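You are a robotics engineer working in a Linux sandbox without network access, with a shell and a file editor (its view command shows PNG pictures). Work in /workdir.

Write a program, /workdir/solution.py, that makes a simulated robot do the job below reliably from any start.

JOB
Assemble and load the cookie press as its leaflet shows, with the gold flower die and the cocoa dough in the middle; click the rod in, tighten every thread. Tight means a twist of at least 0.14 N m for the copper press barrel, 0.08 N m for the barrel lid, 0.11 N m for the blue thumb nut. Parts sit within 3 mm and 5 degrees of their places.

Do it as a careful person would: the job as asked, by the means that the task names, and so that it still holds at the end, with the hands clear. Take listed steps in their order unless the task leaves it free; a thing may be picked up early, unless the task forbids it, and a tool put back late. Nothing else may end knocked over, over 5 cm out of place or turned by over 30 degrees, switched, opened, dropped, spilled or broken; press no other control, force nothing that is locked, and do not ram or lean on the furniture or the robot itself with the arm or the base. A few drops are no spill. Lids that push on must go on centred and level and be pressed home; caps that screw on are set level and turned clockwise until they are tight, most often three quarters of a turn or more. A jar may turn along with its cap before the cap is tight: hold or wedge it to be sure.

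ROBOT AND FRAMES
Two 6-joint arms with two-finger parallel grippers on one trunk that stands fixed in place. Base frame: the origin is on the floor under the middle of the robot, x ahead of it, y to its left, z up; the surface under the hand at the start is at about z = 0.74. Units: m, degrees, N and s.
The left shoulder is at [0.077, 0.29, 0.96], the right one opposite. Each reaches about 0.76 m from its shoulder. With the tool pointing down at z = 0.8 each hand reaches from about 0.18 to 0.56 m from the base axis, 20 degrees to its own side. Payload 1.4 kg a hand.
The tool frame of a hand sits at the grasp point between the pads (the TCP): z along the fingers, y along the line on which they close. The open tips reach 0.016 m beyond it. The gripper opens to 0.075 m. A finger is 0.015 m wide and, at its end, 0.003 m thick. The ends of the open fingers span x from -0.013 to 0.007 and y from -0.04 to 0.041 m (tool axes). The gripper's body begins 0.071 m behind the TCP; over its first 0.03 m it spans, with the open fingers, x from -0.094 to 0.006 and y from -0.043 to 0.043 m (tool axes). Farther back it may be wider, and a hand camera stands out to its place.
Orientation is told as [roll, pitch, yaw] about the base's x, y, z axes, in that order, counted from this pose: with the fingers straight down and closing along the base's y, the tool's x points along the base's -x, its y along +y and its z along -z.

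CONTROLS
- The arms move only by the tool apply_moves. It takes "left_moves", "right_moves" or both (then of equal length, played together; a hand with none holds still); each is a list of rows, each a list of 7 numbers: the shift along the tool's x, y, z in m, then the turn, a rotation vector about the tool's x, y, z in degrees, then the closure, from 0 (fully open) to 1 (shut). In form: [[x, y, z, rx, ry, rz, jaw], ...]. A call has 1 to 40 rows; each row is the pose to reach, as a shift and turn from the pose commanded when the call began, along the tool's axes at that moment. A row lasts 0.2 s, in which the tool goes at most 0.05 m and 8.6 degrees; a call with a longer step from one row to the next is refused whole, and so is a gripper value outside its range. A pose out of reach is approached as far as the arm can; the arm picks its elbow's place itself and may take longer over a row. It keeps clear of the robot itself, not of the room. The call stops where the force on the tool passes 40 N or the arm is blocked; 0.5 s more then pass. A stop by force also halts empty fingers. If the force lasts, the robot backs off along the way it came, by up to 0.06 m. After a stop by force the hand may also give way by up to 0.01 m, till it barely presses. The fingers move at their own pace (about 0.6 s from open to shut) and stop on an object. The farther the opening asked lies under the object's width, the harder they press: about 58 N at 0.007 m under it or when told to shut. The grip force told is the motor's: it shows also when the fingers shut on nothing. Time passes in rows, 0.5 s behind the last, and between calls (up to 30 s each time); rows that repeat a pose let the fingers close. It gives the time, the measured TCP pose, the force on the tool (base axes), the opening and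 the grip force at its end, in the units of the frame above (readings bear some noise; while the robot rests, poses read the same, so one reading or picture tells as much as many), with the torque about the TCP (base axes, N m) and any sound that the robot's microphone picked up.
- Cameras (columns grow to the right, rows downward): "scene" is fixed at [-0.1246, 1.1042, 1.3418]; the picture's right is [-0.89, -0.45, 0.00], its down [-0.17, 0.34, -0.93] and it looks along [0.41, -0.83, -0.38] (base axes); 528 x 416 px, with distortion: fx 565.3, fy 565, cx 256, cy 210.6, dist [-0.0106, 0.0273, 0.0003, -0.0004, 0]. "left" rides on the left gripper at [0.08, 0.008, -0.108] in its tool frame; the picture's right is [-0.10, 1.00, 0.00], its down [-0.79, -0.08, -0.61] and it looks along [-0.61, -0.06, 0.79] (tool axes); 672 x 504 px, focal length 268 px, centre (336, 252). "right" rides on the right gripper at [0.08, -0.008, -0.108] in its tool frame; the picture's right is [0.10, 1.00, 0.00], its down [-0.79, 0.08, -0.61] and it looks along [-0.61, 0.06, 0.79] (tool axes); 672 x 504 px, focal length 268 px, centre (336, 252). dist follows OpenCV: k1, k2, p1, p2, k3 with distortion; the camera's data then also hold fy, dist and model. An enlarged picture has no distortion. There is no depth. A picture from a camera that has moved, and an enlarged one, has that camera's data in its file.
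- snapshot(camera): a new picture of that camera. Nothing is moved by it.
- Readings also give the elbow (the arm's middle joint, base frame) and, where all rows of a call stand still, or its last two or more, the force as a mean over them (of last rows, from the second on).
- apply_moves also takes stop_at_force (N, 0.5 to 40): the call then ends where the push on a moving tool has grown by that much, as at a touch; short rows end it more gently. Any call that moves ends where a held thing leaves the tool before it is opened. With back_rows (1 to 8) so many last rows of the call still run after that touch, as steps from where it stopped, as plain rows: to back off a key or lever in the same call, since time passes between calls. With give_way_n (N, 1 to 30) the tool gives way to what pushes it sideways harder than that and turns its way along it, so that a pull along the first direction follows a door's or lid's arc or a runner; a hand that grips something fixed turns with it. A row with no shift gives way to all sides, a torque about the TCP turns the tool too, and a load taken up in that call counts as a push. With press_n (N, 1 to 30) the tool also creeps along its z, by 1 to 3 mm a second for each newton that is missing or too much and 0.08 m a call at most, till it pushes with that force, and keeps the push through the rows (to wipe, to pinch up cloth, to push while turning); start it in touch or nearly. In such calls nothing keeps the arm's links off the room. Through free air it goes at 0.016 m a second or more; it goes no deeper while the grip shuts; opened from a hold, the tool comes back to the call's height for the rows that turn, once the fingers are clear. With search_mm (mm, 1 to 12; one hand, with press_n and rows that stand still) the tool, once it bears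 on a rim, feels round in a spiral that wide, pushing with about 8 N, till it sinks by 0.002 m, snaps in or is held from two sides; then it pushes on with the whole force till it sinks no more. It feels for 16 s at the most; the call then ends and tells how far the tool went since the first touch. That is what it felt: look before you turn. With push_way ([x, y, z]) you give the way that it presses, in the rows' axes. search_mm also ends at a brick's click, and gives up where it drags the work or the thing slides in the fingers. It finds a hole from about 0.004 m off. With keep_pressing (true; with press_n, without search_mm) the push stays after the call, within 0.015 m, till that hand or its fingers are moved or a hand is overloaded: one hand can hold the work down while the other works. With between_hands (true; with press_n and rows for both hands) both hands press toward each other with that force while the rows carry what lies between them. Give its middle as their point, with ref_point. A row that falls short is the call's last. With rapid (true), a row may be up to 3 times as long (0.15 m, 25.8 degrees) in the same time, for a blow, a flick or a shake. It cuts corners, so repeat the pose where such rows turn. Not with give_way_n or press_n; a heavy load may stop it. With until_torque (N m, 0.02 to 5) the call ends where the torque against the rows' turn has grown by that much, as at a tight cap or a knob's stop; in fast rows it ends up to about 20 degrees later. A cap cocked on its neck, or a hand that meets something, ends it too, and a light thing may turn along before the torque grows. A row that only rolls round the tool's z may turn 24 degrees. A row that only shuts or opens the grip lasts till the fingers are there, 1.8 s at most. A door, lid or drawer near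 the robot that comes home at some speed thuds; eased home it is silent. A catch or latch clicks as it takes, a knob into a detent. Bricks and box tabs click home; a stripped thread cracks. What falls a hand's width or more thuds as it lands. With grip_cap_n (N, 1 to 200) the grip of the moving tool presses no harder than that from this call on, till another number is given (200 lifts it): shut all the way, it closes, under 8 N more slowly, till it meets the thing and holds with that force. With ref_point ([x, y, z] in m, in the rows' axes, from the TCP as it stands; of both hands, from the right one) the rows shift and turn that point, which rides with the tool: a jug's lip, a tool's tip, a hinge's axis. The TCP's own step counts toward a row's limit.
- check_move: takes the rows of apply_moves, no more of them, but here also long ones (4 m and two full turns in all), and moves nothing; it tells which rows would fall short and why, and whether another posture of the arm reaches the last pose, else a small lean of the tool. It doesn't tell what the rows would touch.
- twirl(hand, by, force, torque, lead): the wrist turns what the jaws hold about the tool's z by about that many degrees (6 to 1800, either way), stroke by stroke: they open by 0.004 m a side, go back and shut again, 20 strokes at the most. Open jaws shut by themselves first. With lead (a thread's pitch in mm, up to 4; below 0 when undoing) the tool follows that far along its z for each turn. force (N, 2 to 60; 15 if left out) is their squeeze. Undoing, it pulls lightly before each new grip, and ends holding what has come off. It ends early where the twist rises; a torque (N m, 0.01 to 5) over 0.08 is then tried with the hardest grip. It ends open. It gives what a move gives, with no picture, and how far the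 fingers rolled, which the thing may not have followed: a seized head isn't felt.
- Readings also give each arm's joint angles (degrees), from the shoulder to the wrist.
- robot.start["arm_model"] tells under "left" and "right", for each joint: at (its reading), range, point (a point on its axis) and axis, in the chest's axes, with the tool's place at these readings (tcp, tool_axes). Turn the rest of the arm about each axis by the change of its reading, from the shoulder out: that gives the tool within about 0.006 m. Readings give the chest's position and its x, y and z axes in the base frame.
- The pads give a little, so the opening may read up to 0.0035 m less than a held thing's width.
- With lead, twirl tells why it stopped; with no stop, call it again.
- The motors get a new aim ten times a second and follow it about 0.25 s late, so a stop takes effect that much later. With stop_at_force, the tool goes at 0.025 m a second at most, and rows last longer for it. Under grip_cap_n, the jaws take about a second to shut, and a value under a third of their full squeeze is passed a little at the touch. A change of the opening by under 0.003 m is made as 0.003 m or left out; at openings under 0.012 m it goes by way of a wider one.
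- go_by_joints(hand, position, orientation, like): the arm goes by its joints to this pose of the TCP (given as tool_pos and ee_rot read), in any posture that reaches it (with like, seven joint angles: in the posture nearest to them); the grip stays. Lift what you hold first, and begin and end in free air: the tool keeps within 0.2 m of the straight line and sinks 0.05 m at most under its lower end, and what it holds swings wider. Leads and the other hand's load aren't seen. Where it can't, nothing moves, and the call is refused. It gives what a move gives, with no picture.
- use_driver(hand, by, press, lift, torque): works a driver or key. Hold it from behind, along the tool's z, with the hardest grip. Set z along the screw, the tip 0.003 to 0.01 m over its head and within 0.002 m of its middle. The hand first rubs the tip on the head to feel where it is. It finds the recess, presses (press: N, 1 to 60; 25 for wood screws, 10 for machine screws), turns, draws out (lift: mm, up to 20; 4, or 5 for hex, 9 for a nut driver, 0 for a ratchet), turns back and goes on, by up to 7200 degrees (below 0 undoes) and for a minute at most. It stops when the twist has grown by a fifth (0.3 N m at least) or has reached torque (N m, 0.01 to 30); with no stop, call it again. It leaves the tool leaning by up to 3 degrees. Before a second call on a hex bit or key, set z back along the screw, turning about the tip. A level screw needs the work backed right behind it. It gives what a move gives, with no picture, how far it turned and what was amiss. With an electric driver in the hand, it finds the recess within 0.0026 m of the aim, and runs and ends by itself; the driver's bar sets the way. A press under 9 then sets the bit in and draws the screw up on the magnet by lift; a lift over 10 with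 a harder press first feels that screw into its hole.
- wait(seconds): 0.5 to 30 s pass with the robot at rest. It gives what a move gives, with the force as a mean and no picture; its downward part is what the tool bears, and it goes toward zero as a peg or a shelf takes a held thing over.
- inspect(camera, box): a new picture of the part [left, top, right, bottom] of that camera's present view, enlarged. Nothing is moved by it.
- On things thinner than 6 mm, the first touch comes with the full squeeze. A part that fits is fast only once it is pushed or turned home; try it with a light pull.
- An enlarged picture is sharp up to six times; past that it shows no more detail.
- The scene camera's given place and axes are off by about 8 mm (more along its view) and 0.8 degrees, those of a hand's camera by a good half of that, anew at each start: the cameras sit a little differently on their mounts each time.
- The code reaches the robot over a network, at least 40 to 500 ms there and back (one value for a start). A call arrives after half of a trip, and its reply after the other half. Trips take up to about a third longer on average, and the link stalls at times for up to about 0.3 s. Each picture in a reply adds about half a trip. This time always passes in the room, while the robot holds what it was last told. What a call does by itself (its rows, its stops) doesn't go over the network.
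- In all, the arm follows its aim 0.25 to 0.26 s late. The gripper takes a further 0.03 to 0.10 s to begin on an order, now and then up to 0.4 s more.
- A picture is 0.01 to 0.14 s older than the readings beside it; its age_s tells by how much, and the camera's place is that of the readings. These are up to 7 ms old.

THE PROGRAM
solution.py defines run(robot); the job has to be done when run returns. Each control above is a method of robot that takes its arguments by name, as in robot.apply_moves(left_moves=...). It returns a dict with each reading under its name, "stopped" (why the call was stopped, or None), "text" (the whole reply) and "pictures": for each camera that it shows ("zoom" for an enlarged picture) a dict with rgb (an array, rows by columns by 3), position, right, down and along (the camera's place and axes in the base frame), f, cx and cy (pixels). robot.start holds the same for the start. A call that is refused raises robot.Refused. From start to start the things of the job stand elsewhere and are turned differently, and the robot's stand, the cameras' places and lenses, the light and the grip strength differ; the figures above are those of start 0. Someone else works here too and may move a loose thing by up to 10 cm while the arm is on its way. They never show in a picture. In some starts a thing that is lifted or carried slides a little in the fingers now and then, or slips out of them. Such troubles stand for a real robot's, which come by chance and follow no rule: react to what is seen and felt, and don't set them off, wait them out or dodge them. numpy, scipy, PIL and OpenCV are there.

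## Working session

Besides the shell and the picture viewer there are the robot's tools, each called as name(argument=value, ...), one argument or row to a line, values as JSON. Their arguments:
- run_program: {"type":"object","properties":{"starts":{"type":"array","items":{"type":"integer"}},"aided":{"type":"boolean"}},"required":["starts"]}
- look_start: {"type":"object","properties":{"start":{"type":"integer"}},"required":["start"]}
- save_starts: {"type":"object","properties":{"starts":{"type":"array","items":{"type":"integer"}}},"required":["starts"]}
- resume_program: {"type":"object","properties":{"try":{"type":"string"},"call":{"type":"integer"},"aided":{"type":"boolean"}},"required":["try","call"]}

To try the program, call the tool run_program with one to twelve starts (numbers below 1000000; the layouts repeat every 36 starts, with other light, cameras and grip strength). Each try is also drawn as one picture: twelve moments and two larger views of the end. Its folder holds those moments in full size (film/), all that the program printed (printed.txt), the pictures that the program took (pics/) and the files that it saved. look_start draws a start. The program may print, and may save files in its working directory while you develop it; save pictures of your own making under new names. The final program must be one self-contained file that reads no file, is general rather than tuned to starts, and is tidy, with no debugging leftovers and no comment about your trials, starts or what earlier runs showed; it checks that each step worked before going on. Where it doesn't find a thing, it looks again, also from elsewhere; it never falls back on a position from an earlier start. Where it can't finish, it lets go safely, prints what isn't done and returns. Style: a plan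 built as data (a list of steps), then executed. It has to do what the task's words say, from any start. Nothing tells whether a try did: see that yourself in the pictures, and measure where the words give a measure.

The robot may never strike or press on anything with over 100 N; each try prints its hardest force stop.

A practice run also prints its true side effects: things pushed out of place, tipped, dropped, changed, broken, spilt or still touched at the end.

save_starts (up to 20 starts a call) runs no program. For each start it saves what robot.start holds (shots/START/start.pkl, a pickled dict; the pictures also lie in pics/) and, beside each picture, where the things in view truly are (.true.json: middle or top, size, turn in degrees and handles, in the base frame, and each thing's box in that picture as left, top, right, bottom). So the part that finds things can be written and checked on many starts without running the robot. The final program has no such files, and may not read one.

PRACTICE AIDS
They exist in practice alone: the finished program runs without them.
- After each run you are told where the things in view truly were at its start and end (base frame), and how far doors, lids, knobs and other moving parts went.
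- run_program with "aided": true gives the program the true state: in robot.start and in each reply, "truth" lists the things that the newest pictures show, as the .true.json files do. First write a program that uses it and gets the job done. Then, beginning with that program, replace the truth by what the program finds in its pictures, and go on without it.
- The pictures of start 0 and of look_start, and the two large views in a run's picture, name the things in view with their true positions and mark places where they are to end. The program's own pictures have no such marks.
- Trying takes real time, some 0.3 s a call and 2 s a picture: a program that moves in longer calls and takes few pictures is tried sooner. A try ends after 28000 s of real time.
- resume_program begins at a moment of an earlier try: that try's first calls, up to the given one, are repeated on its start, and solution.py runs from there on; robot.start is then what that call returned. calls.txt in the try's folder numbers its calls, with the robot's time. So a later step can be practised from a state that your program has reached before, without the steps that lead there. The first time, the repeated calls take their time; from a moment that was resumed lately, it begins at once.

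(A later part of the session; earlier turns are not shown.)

```bash
cd /workdir && cat dv.py; for f in m1 m4 m20 m21 m23 m24 m25 m26 m28; do echo "## $f"; cat exp/$f.py; done; ls exp
```

```text
import sys,json,pickle,glob,os,time
for _m in open('/workdir/src/ORDER').read().split(): exec(compile(open(f'/workdir/src/{_m}.py').read(),f'/workdir/src/{_m}.py','exec'))
_s=open('/workdir/exp/dev.py').read(); exec(_s[_s.index('NAMES ='):_s.index('def tell_truth')]); exec(_s[_s.index('def draw'):_s.index('_find =')])
from PIL import Image
np.set_printoptions(precision=2,suppress=True,linewidth=200)
def picdata(f):
    d=json.load(open(f[:-4]+'.json')); d['rgb']=np.array(Image.open(f).convert('RGB')); return d
def loadpic(f):
    d=picdata(f); p=Picture(d); p.T=camera_pose(d); p.name=f
    return p
def loadlog(run):
    L=[]; f=open(run+'/log.pkl','rb')
    while True:
        try: L.append(pickle.load(f))
        except EOFError: return L
class Fake:
    def __init__(s,run):
        s.L=loadlog(run); s.start=dict(s.L[0][3]); s.start['pictures']={h:picdata(f'{run}/pics/000_{h}.png') for h in ('left','right')}
def savemont(imgs,out='v/a.png',cols=3,scale=1):
    if scale!=1: imgs=[cv2.resize(i,None,fx=scale,fy=scale,interpolation=cv2.INTER_AREA) for i in imgs]
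    h=max(i.shape[0] for i in imgs); w=max(i.shape[1] for i in imgs); rows=(len(imgs)+cols-1)//cols
    M=np.zeros((h*rows,w*cols,3),np.uint8)
    for k,i in enumerate(imgs): M[(k//cols)*h:(k//cols)*h+i.shape[0],(k%cols)*w:(k%cols)*w+i.shape[1]]=i
    Image.fromarray(M).save(out)
class Loader(pickle.Unpickler):
    def persistent_load(self, p):
        return None if p[0] in('robot','none') else PARTS[p[1]] if p[0] == 'part' else globals()[p[1]]
def loadstate(f): return Loader(open(f,'rb')).load()[1]
## m1
def plan(H, arm, thing, grasps, rise, places, rise2, ignore=()):
    part = PARTS[thing.name]
    c1 = H.awkwardness(arm, thing.T @ grasps, rise, part.opening, ignore=(thing,) + tuple(ignore))
    best = None
    for k in np.argsort(c1)[:12]:
        if not np.isfinite(c1[k]): break
        c2 = H.awkwardness(arm, places @ grasps[k], rise2, part.opening, ignore=(thing,) + tuple(ignore))
        if best is None or c1[k] + c2.min() < best[0]: best = c1[k] + c2.min(), grasps[k], places[c2.argmin()]
    say('plan', thing.name, '%.2f' % best[0], rpy((thing.T @ best[1])[:3, :3]), rpy((best[2] @ best[1])[:3, :3]))
    return best[1:]
def named(W, n): return [t for t in W.things if t.name == n][0]
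def run(robot):
    robot = begin(robot); W = World(robot); H = Hands(W)
    W.things = true_things(robot.truth); true = [t.T.copy() for t in W.things]
    b = named(W, 'barrel')
    W.left.offsets = np.radians([0, -1, 1.7, -1.75, -1.05, -1.1]); W.right.offsets = np.radians([.35, .7, -.7, .75, 1.7, -1.5])
    sightings = []
    for arm in W.arms: say(arm.find_mount(arm.adopt(robot.start['pictures'][arm.side])))
    for arm in W.arms[::-1]:
        W.park(W.other(arm))
        for q in survey_postures(arm):
            W.travel(arm, arm.chain.forward(q)); p = arm.picture(); n = 0
            for t in W.things:
                if t.name in ('barrel', 'rod', 'plate', 'die holder', 'rod holder'): continue
                f = W.find(p, t, [.006, .006, .003, .01, .01, .01])
                if f and f.support > 0.5 and f.seen > 0.08: sightings.append((p, t, apply(inv(p.T), t.middle(f.T)))); n += 1
            say(arm.side, n, np.degrees(arm.q - q), np.degrees(arm.friction), np.degrees(arm.sag))
    t = time.time(); say('cal', W.calibrate(sightings), time.time() - t)
    for arm in W.arms: say(np.degrees(arm.offsets))
    for t, T in zip(W.things, true): say(t.name, (t.T[:3, 3] - T[:3, 3]) * 1000)
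    save_state(H, 'survey')
    arm = W.left; foot = named(W, 'foot')
    G, D = plan(H, arm, foot, upright_grasps(foot, PARTS['foot'], range(0, 360, 10), (0, 10, 20)), 0.03, spun(pose([0.35, 0.19, 0.74]), range(0, 360, 10)), 0.03)
    H.take(arm, foot, G, 0.03); say('width', arm.width, arm.squeeze)
    H.feel(arm, arm.picture(H.frame(foot, 0.005)))
    arm.slide(shifted(arm.tool, 0.03 * UP))
    H.feel(arm, arm.picture(H.frame(foot, 0.005)))
    W.travel(arm, shifted(D, 0.03 * UP) @ inv(foot.grip))
    arm.slide(shifted(D, 0.004 * UP) @ inv(foot.grip), within=0.001)
    for k in range(4):
        arm.slide(shifted(D, (0.002 - 0.002 * k) * UP) @ inv(foot.grip)); say('down', (W.pose_of(foot)[2, 3] - 0.74) * 1000, arm.force, np.degrees(arm.aim - arm.reading))
    H.let_go(arm, 0.03); H.spot(arm, foot); tell_truth('foot'); say(foot.T[:3, 3] * 1000)
    save_state(H, 'foot')
## m4
def plan(H, arm, thing, grasps, rise, places, rise2, ignore=()):
    part = PARTS[thing.name]
    c1 = H.awkwardness(arm, thing.T @ grasps, rise, part.opening, ignore=(thing,) + tuple(ignore))
    best = None
    for k in np.argsort(c1)[:12]:
        if not np.isfinite(c1[k]): break
        c2 = H.awkwardness(arm, places @ grasps[k], rise2, part.opening, ignore=(thing,) + tuple(ignore))
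        if best is None or c1[k] + c2.min() < best[0]: best = c1[k] + c2.min(), grasps[k], places[c2.argmin()]
    say('plan', thing.name, '%.2f' % best[0], rpy((thing.T @ best[1])[:3, :3]), rpy((best[2] @ best[1])[:3, :3]))
    return best[1:]
def named(W, n): return [t for t in W.things if t.name == n][0]
def run(robot):
    robot = begin(robot); H = load_state(); W = H.world; arm = W.left
    foot = named(W, 'foot'); b = named(W, 'barrel'); Y = range(0, 360, 10)
    b.T = pose([0.529, 0.193, 0.7645], rot(UP * math.radians(89)) @ rot([0, math.radians(88.5), 0])) @ pose([0, 0, -0.056])
    G, D = plan(H, arm, b, lying_grasps(range(10, 71, 5)), 0.05, spun(shifted(foot.T, 0.028 * UP), Y), 0.03, ignore=(foot,)); say(G[:3, 3])
    H.take(arm, b, G, 0.05); say('width', arm.width, arm.squeeze)
    arm.slide(shifted(arm.tool, 0.06 * UP))
    side = (D @ inv(b.grip))[:3, 1]
    W.travel(arm, shifted(D, 0.025 * UP + 0.075 * side) @ inv(b.grip))
    p = arm.picture(); H.feel(arm, p); H.spot(arm, foot)
    D = pose([*foot.T[:2, 3], 0.74], D[:3, :3])
    arm.slide(shifted(D, 0.045 * UP) @ inv(b.grip))
    H.feel(arm, arm.picture(H.frame(b, 0.005)))
    arm.slide(shifted(D, 0.036 * UP) @ inv(b.grip), within=0.001, point=b.grip[:3, 3])
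    arm.picture(H.frame(b, 0.005)); tell_truth('foot', 'barrel'); say(W.pose_of(b)[:3, 3] * 1000, foot.T[:3, 3] * 1000)
    save_state(H, 'over')
    for k in range(4):
        arm.follow(arm.line(shifted(D, (0.031 - 0.004 * k) * UP) @ inv(b.grip)), 0.003, learn=False)
        say(W.pose_of(b)[:3, 3] * 1000, arm.force, arm.stopped)
    tell_truth('foot', 'barrel')
    H.let_go(arm, 0.09, 0.02); tell_truth('foot', 'barrel')
    b.T = pose(apply(foot.T, [0, 0, 0.029]))
    H.spot(arm, b, np.array([.004, .004, .004, .03, .03, .01]))
    save_state(H, 'in')
## m20
def plan(H, arm, thing, grasps, rise, places, rise2, ignore=()):
    part = PARTS[thing.name]
    c1 = H.awkwardness(arm, thing.T @ grasps, rise, part.opening, ignore=(thing,) + tuple(ignore))
    best = None
    for k in np.argsort(c1)[:12]:
        if not np.isfinite(c1[k]): break
        c2 = H.awkwardness(arm, places @ grasps[k], rise2, part.opening, ignore=(thing,) + tuple(ignore))
        if best is None or c1[k] + c2.min() < best[0]: best = c1[k] + c2.min(), grasps[k], places[c2.argmin()]
    say('plan', thing.name, '%.2f' % best[0], rpy((thing.T @ best[1])[:3, :3]), rpy((best[2] @ best[1])[:3, :3]))
    return best[1:]
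def named(W, n): return [t for t in W.things if t.name == n][0]
def heard(arm): return [l for l in arm.text.split('\n') if not l.startswith(('left', 'right', 'chest', 't:', 'truth'))]
def run(robot):
    robot = begin(robot); H = load_state(); W = H.world; arm = W.left
    rod = named(W, 'rod')
    pt = np.array([-0.044, 0, -0.071]); R = hand_axes(-15); top = apply(rod.T, [0, 0, 0.094])
    at = lambda h: pose(top + h * UP - R @ pt, R)
    arm.follow(arm.line(at(0.085)), 0.02); arm.slide(at(0.012), within=0.001, point=pt)
    for d in np.arange(0.010, 0.04, 0.002):
        arm.slide(at(0.012), within=0.0015, point=pt); arm.relax(); a = arm.aim
        down = arm.chain.solve(shifted(arm.chain.forward(a), -d * UP))[0]
        arm.send(np.array([down, a]))
        say('tap %.0f' % (d * 1000), (apply(arm.tool, pt) - top) * 1000, arm.force, heard(arm))
        if heard(arm): break
    arm.slide(at(0.09)); tell_truth('rod', 'piston')
## m21
def plan(H, arm, thing, grasps, rise, places, rise2, ignore=()):
    part = PARTS[thing.name]
    c1 = H.awkwardness(arm, thing.T @ grasps, rise, part.opening, ignore=(thing,) + tuple(ignore))
    best = None
    for k in np.argsort(c1)[:12]:
        if not np.isfinite(c1[k]): break
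        c2 = H.awkwardness(arm, places @ grasps[k], rise2, part.opening, ignore=(thing,) + tuple(ignore))
        if best is None or c1[k] + c2.min() < best[0]: best = c1[k] + c2.min(), grasps[k], places[c2.argmin()]
    say('plan', thing.name, '%.2f' % best[0], rpy((thing.T @ best[1])[:3, :3]), rpy((best[2] @ best[1])[:3, :3]))
    return best[1:]
def named(W, n): return [t for t in W.things if t.name == n][0]
def heard(arm): return [l for l in arm.text.split('\n') if not l.startswith(('left', 'right', 'chest', 't:', 'truth'))]
def run(robot):
    robot = begin(robot); H = load_state(); W = H.world; arm = W.left; LOG.n = 387
    arm.note(robot.wait(seconds=0.5)); arm.lose_aim(); arm.regain_aim()
    press, rod, lid = named(W, 'foot'), named(W, 'rod'), named(W, 'lid'); Y = range(0, 360, 15)
    say([t.name for t in W.things]); say(press.T[:3, 3] * 1000, rod.T[:3, 3] * 1000, len(press.body))
    rod.T = pose(apply(press.T, [0, 0, 0.119]), rot(UP * math.radians(-67)))
    part = PARTS['lid']; part.tip = 0.007
    G, D = plan(H, arm, lid, upright_grasps(lid, part, Y, (0, 10, 20, 30)), 0.035, spun(shifted(press.T, 0.215 * UP), Y), 0.01)
    H.take(arm, lid, G, 0.035); say('width', arm.width, arm.squeeze, heard(arm))
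    arm.slide(shifted(arm.tool, 0.04 * UP)); H.feel(arm, arm.picture(H.frame(lid, 0.005)))
    side = (D @ inv(lid.grip))[:3, 0] * [1, 1, 0]
    W.travel(arm, shifted(D, 0.008 * UP - 0.04 * side) @ inv(lid.grip))
    p = arm.picture(np.vstack([H.frame(lid, 0.005), H.frame(rod, 0.005)])); H.feel(arm, p)
    H.spot(arm, press); H.spot(arm, rod, np.array([.003, .003, .001, .02, .02, .1]))
    top = apply(rod.T, [0, 0, 0.094]); say('top', (top - press.T[:3, 3]) * 1000)
    save_state(H, 'lidside')
    R = W.pose_of(lid)[:3, :3]; R = rot(swing(R[:, 2], UP)) @ R
    at = lambda h: pose([*(top + (press.T[:3, 3] - top) * np.clip((0.19 - h) / 0.05, 0, 1))[:2], TABLE + h], R) @ inv(lid.grip)
    arm.slide(at(0.217)); arm.slide(at(0.204), within=0.0008, point=lid.grip[:3, 3])
    arm.picture(H.frame(lid, 0.01))
    for h in [0.2, 0.196, 0.192, 0.188, 0.184, 0.178, 0.17, 0.16, 0.15, 0.141, 0.138, 0.135, 0.132, 0.129, 0.126, 0.123]:
        arm.follow(arm.line(at(h)), 0.003, learn=False)
        miss = (W.pose_of(lid)[:3, 3] - (at(h) @ lid.grip)[:3, 3]) * 1000
        say('h %.0f' % (h * 1000), miss, arm.force, heard(arm))
        if h in (0.192, 0.141): arm.picture(H.frame(lid, 0.01))
        if miss[2] > 3: break
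    arm.picture(H.frame(lid, 0.01)); tell_truth('lid', 'rod', 'foot')
    H.let_go(arm, 0.012, 0.014); tell_truth('lid', 'rod', 'foot')
    save_state(H, 'lidon')
## m23
def plan(H, arm, thing, grasps, rise, places, rise2, ignore=()):
    part = PARTS[thing.name]
    c1 = H.awkwardness(arm, thing.T @ grasps, rise, part.opening, ignore=(thing,) + tuple(ignore))
    best = None
    for k in np.argsort(c1)[:12]:
        if not np.isfinite(c1[k]): break
        c2 = H.awkwardness(arm, places @ grasps[k], rise2, part.opening, ignore=(thing,) + tuple(ignore))
        if best is None or c1[k] + c2.min() < best[0]: best = c1[k] + c2.min(), grasps[k], places[c2.argmin()]
    say('plan', thing.name, '%.2f' % best[0], rpy((thing.T @ best[1])[:3, :3]), rpy((best[2] @ best[1])[:3, :3]))
    return best[1:]
def named(W, n): return [t for t in W.things if t.name == n][0]
def heard(arm): return [l for l in arm.text.split('\n') if not l.startswith(('left', 'right', 'chest', 't:', 'truth'))]
def arc(arm, centre, degrees, start=None, drop=0):
    start = arm.tool if start is None else start
    return arm.chain.solve(np.array([shifted(turned(start, -UP * math.radians(a), centre), -UP * drop * a / 360) for a in np.linspace(0, degrees, int(degrees / 3) + 2)[1:]]))[0]
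def yaws(*names):
    LOG.snapshot(camera='scene')
    return {NAMES[t['name']]: (t['yaw'], t['foot_top_z'][0], *t['centre'][:2]) for t in LOG.truth or [] if NAMES.get(t['name']) in names}
def run(robot):
    robot = begin(robot); H = load_state(); W = H.world; arm = W.left
    press, rod, b = named(W, 'foot'), named(W, 'rod'), named(W, 'lid'); part = PARTS['lid']; part.tip = 0.007
    b.T = pose(apply(press.T, [0, 0, 0.131])); way = b.T[:3, 3] - arm.base; az = math.degrees(math.atan2(way[1], way[0]))
    G = upright_grasps(b, part, [az + 108], (0,))[0]
    arm.set_jaw(0.072); W.travel(arm, shifted(b.T @ G, 0.014 * UP)); say(np.degrees(arm.q))
    H.spot(arm, b, np.array([.004, .004, .002, .01, .01, .01])); b.T = pose(b.T[:3, 3])
    for k in range(6):
        arm.slide(b.T @ G, within=0.0012, point=(0, 0, 0.012)); arm.set_jaw(0, 40); say('width', arm.width, arm.force, arm.torque)
        if k == 0: H.spot(arm, b, np.array([.002, .002, .002, .01, .01, .01])); b.T = pose(b.T[:3, 3])
        c = b.T[:3, 3]; grip = inv(arm.tool) @ b.T
        path = arc(arm, c, 216, drop=0.003)
        arm.follow([arm.q] , 0.02, steady=True, push=22); say('pressed', arm.tool[:3, 3] * 1000, arm.force, arm.torque, heard(arm))
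        arm.follow(path, 0.03, steady=True, push=22, until_torque=0.25)
        now = arm.tool @ grip
        say('stroke', now[:3, 3] * 1000, rpy(arm.tool[:3, :3]), arm.force, arm.torque, heard(arm), yaws('foot', 'lid', 'barrel'))
        if arm.stopped: break
        arm.send(np.array([arm.reading + arm.sag])); arm.way = np.zeros(6); arm.set_jaw(0.072); b.T = shifted(b.T, -0.0018 * UP)
        arm.follow(arc(arm, c, 216, start=b.T @ G)[::-1], 0.03, steady=True)
    c = now[:3, 3]
    for k in range(5):
        arm.follow(arc(arm, c, 3 + k), 0.005, steady=True, push=22)
        say('more', rpy(arm.tool[:3, :3]), arm.force, arm.torque, heard(arm), yaws('foot', 'lid', 'barrel'))
    arm.send(np.array([arm.reading + arm.sag])); arm.way = np.zeros(6); arm.set_jaw(0.072); arm.slide(shifted(arm.tool, 0.1 * UP), speed=0.02); arm.regain_aim()
    say(yaws('foot', 'lid', 'barrel', 'rod'))
    save_state(H, 'lidtight')
## m24
def plan(H, arm, thing, grasps, rise, places, rise2, ignore=()):
    part = PARTS[thing.name]
    c1 = H.awkwardness(arm, thing.T @ grasps, rise, part.opening, ignore=(thing,) + tuple(ignore))
    best = None
    for k in np.argsort(c1)[:12]:
        if not np.isfinite(c1[k]): break
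        c2 = H.awkwardness(arm, places @ grasps[k], rise2, part.opening, ignore=(thing,) + tuple(ignore))
        if best is None or c1[k] + c2.min() < best[0]: best = c1[k] + c2.min(), grasps[k], places[c2.argmin()]
    say('plan', thing.name, '%.2f' % best[0], rpy((thing.T @ best[1])[:3, :3]), rpy((best[2] @ best[1])[:3, :3]))
    return best[1:]
def named(W, n): return [t for t in W.things if t.name == n][0]
< truncated lines 234-254 >
...ing.grip)[:3, 3]) * 1000
        say('h %.1f' % (h * 1000), miss, arm.force, heard(arm))
        if arm.force[2] > 3.2: break
    arm.picture(H.frame(thing, 0.01))
def run(robot):
    robot = begin(robot); H = load_state(); W = H.world; arm = W.left; LOG.n = 526
    arm.note(robot.wait(seconds=0.5)); arm.jaw = 0; arm.lose_aim(); arm.regain_aim()
    press, rod, lid, h = [named(W, n) for n in ('foot', 'rod', 'lid', 'handle')]; Y = range(0, 360, 15)
    press.T = pose([0.379, 0.167, 0.742]); press.body.append((LID, pose([0, 0, 0.1245]))); W.things.remove(lid); W.things.remove(named(W, 'piston'))
    rod.T = pose(apply(press.T, [0, 0, 0.119]), rot(UP * math.radians(120)))
    arm.slide(shifted(arm.tool, 0.03 * UP)); H.spot(arm, press); rod.T[:3, 3] = apply(press.T, [0, 0, 0.119]); part = PARTS['handle']
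    G, D = plan(H, arm, h, upright_grasps(h, part, (0, 180), (-10, 0, 10, 20)), 0.035, spun(pose(apply(press.T, [0, 0, 0.215]), rod.T[:3, :3]), (0, 90, 180, 270)), 0.01)
    H.take(arm, h, G, 0.035); say('width', arm.width, arm.squeeze, heard(arm))
    arm.slide(shifted(arm.tool, 0.04 * UP))
    over_rod(H, arm, h, press, rod, D, np.arange(0.213, 0.195, -0.002), True)
    tell_truth('handle', 'rod')
    H.let_go(arm, 0.035, 0.014); h.T = pose(apply(press.T, [0, 0, 0.191]), h.T[:3, :3]); H.spot(arm, h, np.array([.002, .002, .003, .02, .02, .05])); tell_truth('handle', 'rod', 'foot')
    save_state(H, 'handle')
## m25
def plan(H, arm, thing, grasps, rise, places, rise2, ignore=()):
    part = PARTS[thing.name]
    c1 = H.awkwardness(arm, thing.T @ grasps, rise, part.opening, ignore=(thing,) + tuple(ignore))
    best = None
    for k in np.argsort(c1)[:12]:
        if not np.isfinite(c1[k]): break
        c2 = H.awkwardness(arm, places @ grasps[k], rise2, part.opening, ignore=(thing,) + tuple(ignore))
        if best is None or c1[k] + c2.min() < best[0]: best = c1[k] + c2.min(), grasps[k], places[c2.argmin()]
    say('plan', thing.name, '%.2f' % best[0], rpy((thing.T @ best[1])[:3, :3]), rpy((best[2] @ best[1])[:3, :3]))
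    return best[1:]
def named(W, n): return [t for t in W.things if t.name == n][0]
def heard(arm): return [l for l in arm.text.split('\n') if not l.startswith(('left', 'right', 'chest', 't:', 'truth'))]
def arc(arm, centre, degrees, start=None, drop=0):
    start = arm.tool if start is None else start
    return arm.chain.solve(np.array([shifted(turned(start, -UP * math.radians(a), centre), -UP * drop * a / 360) for a in np.linspace(0, degrees, int(degrees / 3) + 2)[1:]]))[0]
def yaws(*names):
    LOG.snapshot(camera='scene')
    return {NAMES[t['name']]: (t['yaw'], t['foot_top_z'][0], *t['centre'][:2]) for t in LOG.truth or [] if NAMES.get(t['name']) in names}
def over_rod(H, arm, thing, press, rod, D, heights, yaw=None):
    W = H.world
    side = unit((D @ inv(thing.grip))[:3, 1] * [1, 1, 0]) if thing.name == 'handle' else unit((D @ inv(thing.grip))[:3, 0] * [1, 1, 0])
    W.travel(arm, shifted(D, 0.006 * UP - 0.028 * side) @ inv(thing.grip))
    H.feel(arm, arm.picture(H.frame(thing, 0.005)))
    H.spot(arm, rod, np.array([.003, .003, .001, .02, .02, .15]))
    top = apply(rod.T, [0, 0, 0.094]); say('top', (top - press.T[:3, 3]) * 1000, 'yaw', rpy(rod.T[:3, :3] @ FINGERS_DOWN))
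    R = W.pose_of(thing)[:3, :3]; R = rot(swing(R[:, 2], UP)) @ R
    if yaw: R = rot(UP * wrap(angle_about(UP, R[:, 0], rod.T[:3, 0]), math.pi / 2)) @ R
    at = lambda h: pose(top + (h - 0.213) * UP, R) @ inv(thing.grip)
    arm.slide(at(0.219)); arm.slide(at(0.2165), within=0.0006, point=thing.grip[:3, 3])
    for h in heights:
        arm.follow(np.vstack([arm.line(at(h))]), 0.002, learn=False)
        miss = (W.pose_of(thing)[:3, 3] - (at(h) @ thing.grip)[:3, 3]) * 1000
        say('h %.1f' % (h * 1000), miss, arm.force, heard(arm))
        if arm.force[2] > 3.2: break
    arm.picture(H.frame(thing, 0.01))
def run(robot):
    robot = begin(robot); H = load_state(); W = H.world; arm = W.left; B = W.right
    press, rod, h, nut = [named(W, n) for n in ('foot', 'rod', 'handle', 'nut')]; Y = range(0, 360, 15)
    H.spot(arm, press); H.spot(arm, h, np.array([.003, .003, .002, .01, .01, .1])); h.T = pose(h.T[:3, 3], rot(swing(h.T[:3, 2], UP)) @ h.T[:3, :3])
    G = upright_grasps(h, PARTS['handle'], (0, 180), (0,)); G = G[np.argmin([gap(h.T @ g, arm.tool)[1] for g in G])]
    arm.slide(shifted(h.T @ G, 0.03 * UP)); arm.slide(shifted(h.T @ G, 0.002 * UP), within=0.001); arm.set_jaw(0, 15); say(arm.force)
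    arm.follow(arc(arm, h.T[:3, 3], 28), 0.01); say(arm.force); arm.set_jaw(0.04); arm.slide(shifted(arm.tool, 0.04 * UP))
    h.T = turned(h.T, -UP * math.radians(28), h.T[:3, 3]); rod.T = turned(rod.T, -UP * math.radians(28), rod.T[:3, 3])
    part = PARTS['nut']
    G, D = plan(H, arm, nut, upright_grasps(nut, part, Y, (0, 10, 20)), 0.035, spun(shifted(press.T, 0.215 * UP), Y), 0.01)
    H.take(arm, nut, G, 0.035); say('width', arm.width, arm.squeeze, heard(arm))
    arm.slide(shifted(arm.tool, 0.04 * UP))
    over_rod(H, arm, nut, press, rod, D, np.arange(0.213, 0.204, -0.002))
    tell_truth('nut', 'rod')
    H.let_go(arm, 0.035, 0.014); nut.T = pose(apply(press.T, [0, 0, 0.207])); H.spot(arm, nut, np.array([.002, .002, .003, .03, .03, .01])); tell_truth('nut', 'handle')
    say((nut.T[:3, 3] - press.T[:3, 3]) * 1000)
    save_state(H, 'nuton')
## m26
def plan(H, arm, thing, grasps, rise, places, rise2, ignore=()):
    part = PARTS[thing.name]
    c1 = H.awkwardness(arm, thing.T @ grasps, rise, part.opening, ignore=(thing,) + tuple(ignore))
    best = None
    for k in np.argsort(c1)[:12]:
        if not np.isfinite(c1[k]): break
        c2 = H.awkwardness(arm, places @ grasps[k], rise2, part.opening, ignore=(thing,) + tuple(ignore))
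        if best is None or c1[k] + c2.min() < best[0]: best = c1[k] + c2.min(), grasps[k], places[c2.argmin()]
    say('plan', thing.name, '%.2f' % best[0], rpy((thing.T @ best[1])[:3, :3]), rpy((best[2] @ best[1])[:3, :3]))
    return best[1:]
def named(W, n): return [t for t in W.things if t.name == n][0]
def heard(arm): return [l for l in arm.text.split('\n') if not l.startswith(('left', 'right', 'chest', 't:', 'truth'))]
def arc(arm, centre, degrees, start=None, drop=0):
    start = arm.tool if start is None else start
    return arm.chain.solve(np.array([shifted(turned(start, -UP * math.radians(a), centre), -UP * drop * a / 360) for a in np.linspace(0, degrees, int(degrees / 3) + 2)[1:]]))[0]
def yaws(*names):
    LOG.snapshot(camera='scene')
    return {NAMES[t['name']]: (t['yaw'], t['foot_top_z'][0], *t['centre'][:2]) for t in LOG.truth or [] if NAMES.get(t['name']) in names}
def over_rod(H, arm, thing, press, rod, D, heights, yaw=None):
    W = H.world
    side = unit((D @ inv(thing.grip))[:3, 1] * [1, 1, 0]) if thing.name == 'handle' else unit((D @ inv(thing.grip))[:3, 0] * [1, 1, 0])
    W.travel(arm, shifted(D, 0.006 * UP - 0.028 * side) @ inv(thing.grip))
    H.feel(arm, arm.picture(H.frame(thing, 0.005)))
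    H.spot(arm, rod, np.array([.003, .003, .001, .02, .02, .15]))
    top = apply(rod.T, [0, 0, 0.094]); say('top', (top - press.T[:3, 3]) * 1000, 'yaw', rpy(rod.T[:3, :3] @ FINGERS_DOWN))
    R = W.pose_of(thing)[:3, :3]; R = rot(swing(R[:, 2], UP)) @ R
    if yaw: R = rot(UP * wrap(angle_about(UP, R[:, 0], rod.T[:3, 0]), math.pi / 2)) @ R
    at = lambda h: pose(top + (h - 0.213) * UP, R) @ inv(thing.grip)
    arm.slide(at(0.219)); arm.slide(at(0.2165), within=0.0006, point=thing.grip[:3, 3])
    for h in heights:
        arm.follow(np.vstack([arm.line(at(h))]), 0.002, learn=False)
        miss = (W.pose_of(thing)[:3, 3] - (at(h) @ thing.grip)[:3, 3]) * 1000
        say('h %.1f' % (h * 1000), miss, arm.force, heard(arm))
        if arm.force[2] > 3.2: break
    arm.picture(H.frame(thing, 0.01))
def run(robot):
    robot = begin(robot); H = load_state(); W = H.world; arm = W.left; B = W.right
    press, rod, h, nut = [named(W, n) for n in ('foot', 'rod', 'handle', 'nut')]
    h.T = pose(apply(press.T, [0, 0, 0.191]), rot(UP * math.radians(99))); nut.T = pose(apply(press.T, [0, 0, 0.21]))
    H.spot(arm, h, np.array([.003, .003, .001, .01, .01, .1])); c = h.T[:3, 3].copy(); yaw = math.degrees(math.atan2(h.T[1, 0], h.T[0, 0]))
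    W.things.remove(rod); W.things.remove(h); W.things.remove(nut)
    press.body += [(SHAFT, pose([0, 0, 0.119])), (HANDLE, inv(press.T) @ h.T)]; W.things.append(nut)
    way = c - arm.base; az = math.degrees(math.atan2(way[1], way[0]))
    G = lambda y: pose([*c[:2], nut.T[2, 3]]) @ upright_grasps(nut, PARTS['nut'], [y], (0,))[0]
    W.travel(arm, shifted(G(az + 105), 0.03 * UP))
    ax = hand_axes(yaw, -92); hold = pose([0, 0, 0.197] - 0.034 * heading(yaw) - ax @ [0.001, 0, 0.010], ax)
    at = lambda back: shifted(hold, press.T[:3, 3] - back * heading(yaw))
    say('room', np.degrees(B.chain.solve(np.array([at(0), at(0.04)]))[1]))
    B.jaw = 1 - 0.04 / 0.0751; W.travel(B, at(0.04)); mine = press.T.copy()
    H.spot(B, press, np.array([.005, .005, .005, .01, .01, .01])); B.slide(at(0.012))
    H.spot(B, press, np.array([.002, .002, .002, .01, .01, .01])); B.slide(at(0), within=0.001); B.set_jaw(0, 40); say('hold', B.width, B.force, B.torque)
    B.picture(); press.T = mine; tell_truth('handle', 'foot', 'nut')
    ys = az + np.arange(105, -106, -5); q = arm.chain.solve(np.array([shifted(G(y), -0.005 * UP) for y in ys]))[0]
    A, ra = arm.balls(q, 0.04); C, rc = B.balls(B.q); d = (np.linalg.norm(A[:, :, None] - C, axis=-1) - ra[:, None] - rc).min((1, 2)); say((d * 1000).round())
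    sweep = 5 * (np.argmax(d < 0.005) - 1) if (d < 0.005).any() else 210
    save_state(H, 'held')
    for k in range(12):
        arm.slide(G(az + 105), within=0.0012, point=(0, 0, 0.012)); arm.set_jaw(0, 25); say('width', arm.width, arm.force, arm.torque, heard(arm))
        start = arm.tool
        for part in range(2):
            arm.follow(arc(arm, c, sweep / 2, start=turned(start, -UP * math.radians(part * sweep / 2), c)), 0.02, steady=True, until_torque=0.15)
            say('stroke', (arm.tool[:3, 3] - start[:3, 3]) * 1000, arm.force, arm.torque, B.force, B.torque, heard(arm), yaws('handle', 'nut'))
            if arm.stopped: break
        if arm.stopped: break
        arm.set_jaw(0.04); arm.follow(arc(arm, c, sweep, start=G(az + 105))[::-1], 0.03, steady=True)
    for k in range(4):
        arm.follow(arc(arm, c, 2 + k), 0.005, steady=True); B.note(robot.wait(seconds=0.5))
        say('more', rpy(arm.tool[:3, :3]), arm.force, arm.torque, B.torque, heard(arm), yaws('handle', 'nut'))
    arm.send(np.array([arm.reading + arm.sag])); arm.way = np.zeros(6); arm.set_jaw(0.04); arm.slide(shifted(arm.tool, 0.04 * UP))
    B.set_jaw(0.04); B.slide(shifted(B.tool, -0.05 * heading(yaw))); tell_truth('handle', 'foot', 'nut', 'rod')
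## m28
def plan(H, arm, thing, grasps, rise, places, rise2, ignore=()):
    part = PARTS[thing.name]
    c1 = H.awkwardness(arm, thing.T @ grasps, rise, part.opening, ignore=(thing,) + tuple(ignore))
    best = None
    for k in np.argsort(c1)[:12]:
        if not np.isfinite(c1[k]): break
        c2 = H.awkwardness(arm, places @ grasps[k], rise2, part.opening, ignore=(thing,) + tuple(ignore))
        if best is None or c1[k] + c2.min() < best[0]: best = c1[k] + c2.min(), grasps[k], places[c2.argmin()]
    say('plan', thing.name, '%.2f' % best[0], rpy((thing.T @ best[1])[:3, :3]), rpy((best[2] @ best[1])[:3, :3]))
    return best[1:]
def named(W, n): return [t for t in W.things if t.name == n][0]
def heard(arm): return [l for l in arm.text.split('\n') if not l.startswith(('left', 'right', 'chest', 't:', 'truth'))]
def arc(arm, centre, degrees, start=None, drop=0):
    start = arm.tool if start is None else start
    return arm.chain.solve(np.array([shifted(turned(start, -UP * math.radians(a), centre), -UP * drop * a / 360) for a in np.linspace(0, degrees, int(degrees / 3) + 2)[1:]]))[0]
def yaws(*names):
    LOG.snapshot(camera='scene')
    return {NAMES[t['name']]: (t['yaw'], t['foot_top_z'][0], *t['centre'][:2]) for t in LOG.truth or [] if NAMES.get(t['name']) in names}
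def over_rod(H, arm, thing, press, rod, D, heights, yaw=None):
    W = H.world
    side = unit((D @ inv(thing.grip))[:3, 1] * [1, 1, 0]) if thing.name == 'handle' else unit((D @ inv(thing.grip))[:3, 0] * [1, 1, 0])
    W.travel(arm, shifted(D, 0.006 * UP - 0.028 * side) @ inv(thing.grip))
    H.feel(arm, arm.picture(H.frame(thing, 0.005)))
    H.spot(arm, rod, np.array([.003, .003, .001, .02, .02, .15]))
    top = apply(rod.T, [0, 0, 0.094]); say('top', (top - press.T[:3, 3]) * 1000, 'yaw', rpy(rod.T[:3, :3] @ FINGERS_DOWN))
    R = W.pose_of(thing)[:3, :3]; R = rot(swing(R[:, 2], UP)) @ R
    if yaw: R = rot(UP * wrap(angle_about(UP, R[:, 0], rod.T[:3, 0]), math.pi / 2)) @ R
    at = lambda h: pose(top + (h - 0.213) * UP, R) @ inv(thing.grip)
    arm.slide(at(0.219)); arm.slide(at(0.2165), within=0.0006, point=thing.grip[:3, 3])
    for h in heights:
        arm.follow(np.vstack([arm.line(at(h))]), 0.002, learn=False)
        miss = (W.pose_of(thing)[:3, 3] - (at(h) @ thing.grip)[:3, 3]) * 1000
        say('h %.1f' % (h * 1000), miss, arm.force, heard(arm))
        if arm.force[2] > 3.2: break
    arm.picture(H.frame(thing, 0.01))
def run(robot):
    robot = begin(robot); H = load_state(); W = H.world; arm = W.left; B = W.right; LOG.n = 618
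    press, nut = [named(W, n) for n in ('foot', 'nut')]
    c = apply(press.T @ press.body[-1][1], [0, 0, 0]); way = c - arm.base; az = math.degrees(math.atan2(way[1], way[0]))
    G = lambda y: pose([*c[:2], nut.T[2, 3]]) @ upright_grasps(nut, PARTS['nut'], [y], (0,))[0]
    sweep = 110
    for k in range(24):
        arm.slide(G(az + 105), within=0.0015, point=(0, 0, 0.012)); arm.set_jaw(0, 20); f0 = arm.force
        start = arm.tool
        arm.follow(arc(arm, c, sweep), 0.02 if k < 3 else 0.05, steady=True, until_torque=0.2, **({} if k < 3 else {'rapid': True}))
        say(k, f0, (arm.tool[:3, 3] - start[:3, 3]) * 1000, arm.force, arm.torque, heard(arm), yaws('handle', 'nut')['nut'] if k % 3 == 2 or arm.stopped else '')
        if arm.stopped: break
        nut.T = shifted(nut.T, -0.001 * sweep / 360 * UP)
        arm.set_jaw(0.038); arm.follow(arc(arm, c, sweep, start=G(az + 105))[::-1], 0.07, steady=True, rapid=True)
    for k in range(3):
        arm.follow(arc(arm, c, 1.5 + k), 0.005, steady=True); B.note(robot.wait(seconds=0.5))
        say('more', rpy(arm.tool[:3, :3]), arm.force, arm.torque, B.torque, heard(arm), yaws('handle', 'nut'))
    arm.send(np.array([arm.reading + arm.sag])); arm.way = np.zeros(6); arm.set_jaw(0.04); arm.slide(shifted(arm.tool, 0.025 * UP))
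    B.set_jaw(0.04); B.slide(shifted(B.tool, -0.05 * heading(99))); tell_truth('handle', 'foot', 'nut', 'rod')
common.py
dev.py
e2.py
e3.py
e4.py
e5.py
m1.py
m10.py
m11.py
m12.py
m13.py
m14.py
m15.py
m16.py
m17.py
m18.py
m19.py
m2.py
m20.py
m21.py
m22.py
m23.py
m24.py
m25.py
m26.py
m27.py
m28.py
m3.py
m4.py
m5.py
m6.py
m7.py
m8.py
m9.py
s1.py
```

```bash
cd /workdir && python3 t24.py && ls -t *.png *.jpg 2>/dev/null | head -3
```

```text
(no output)
```

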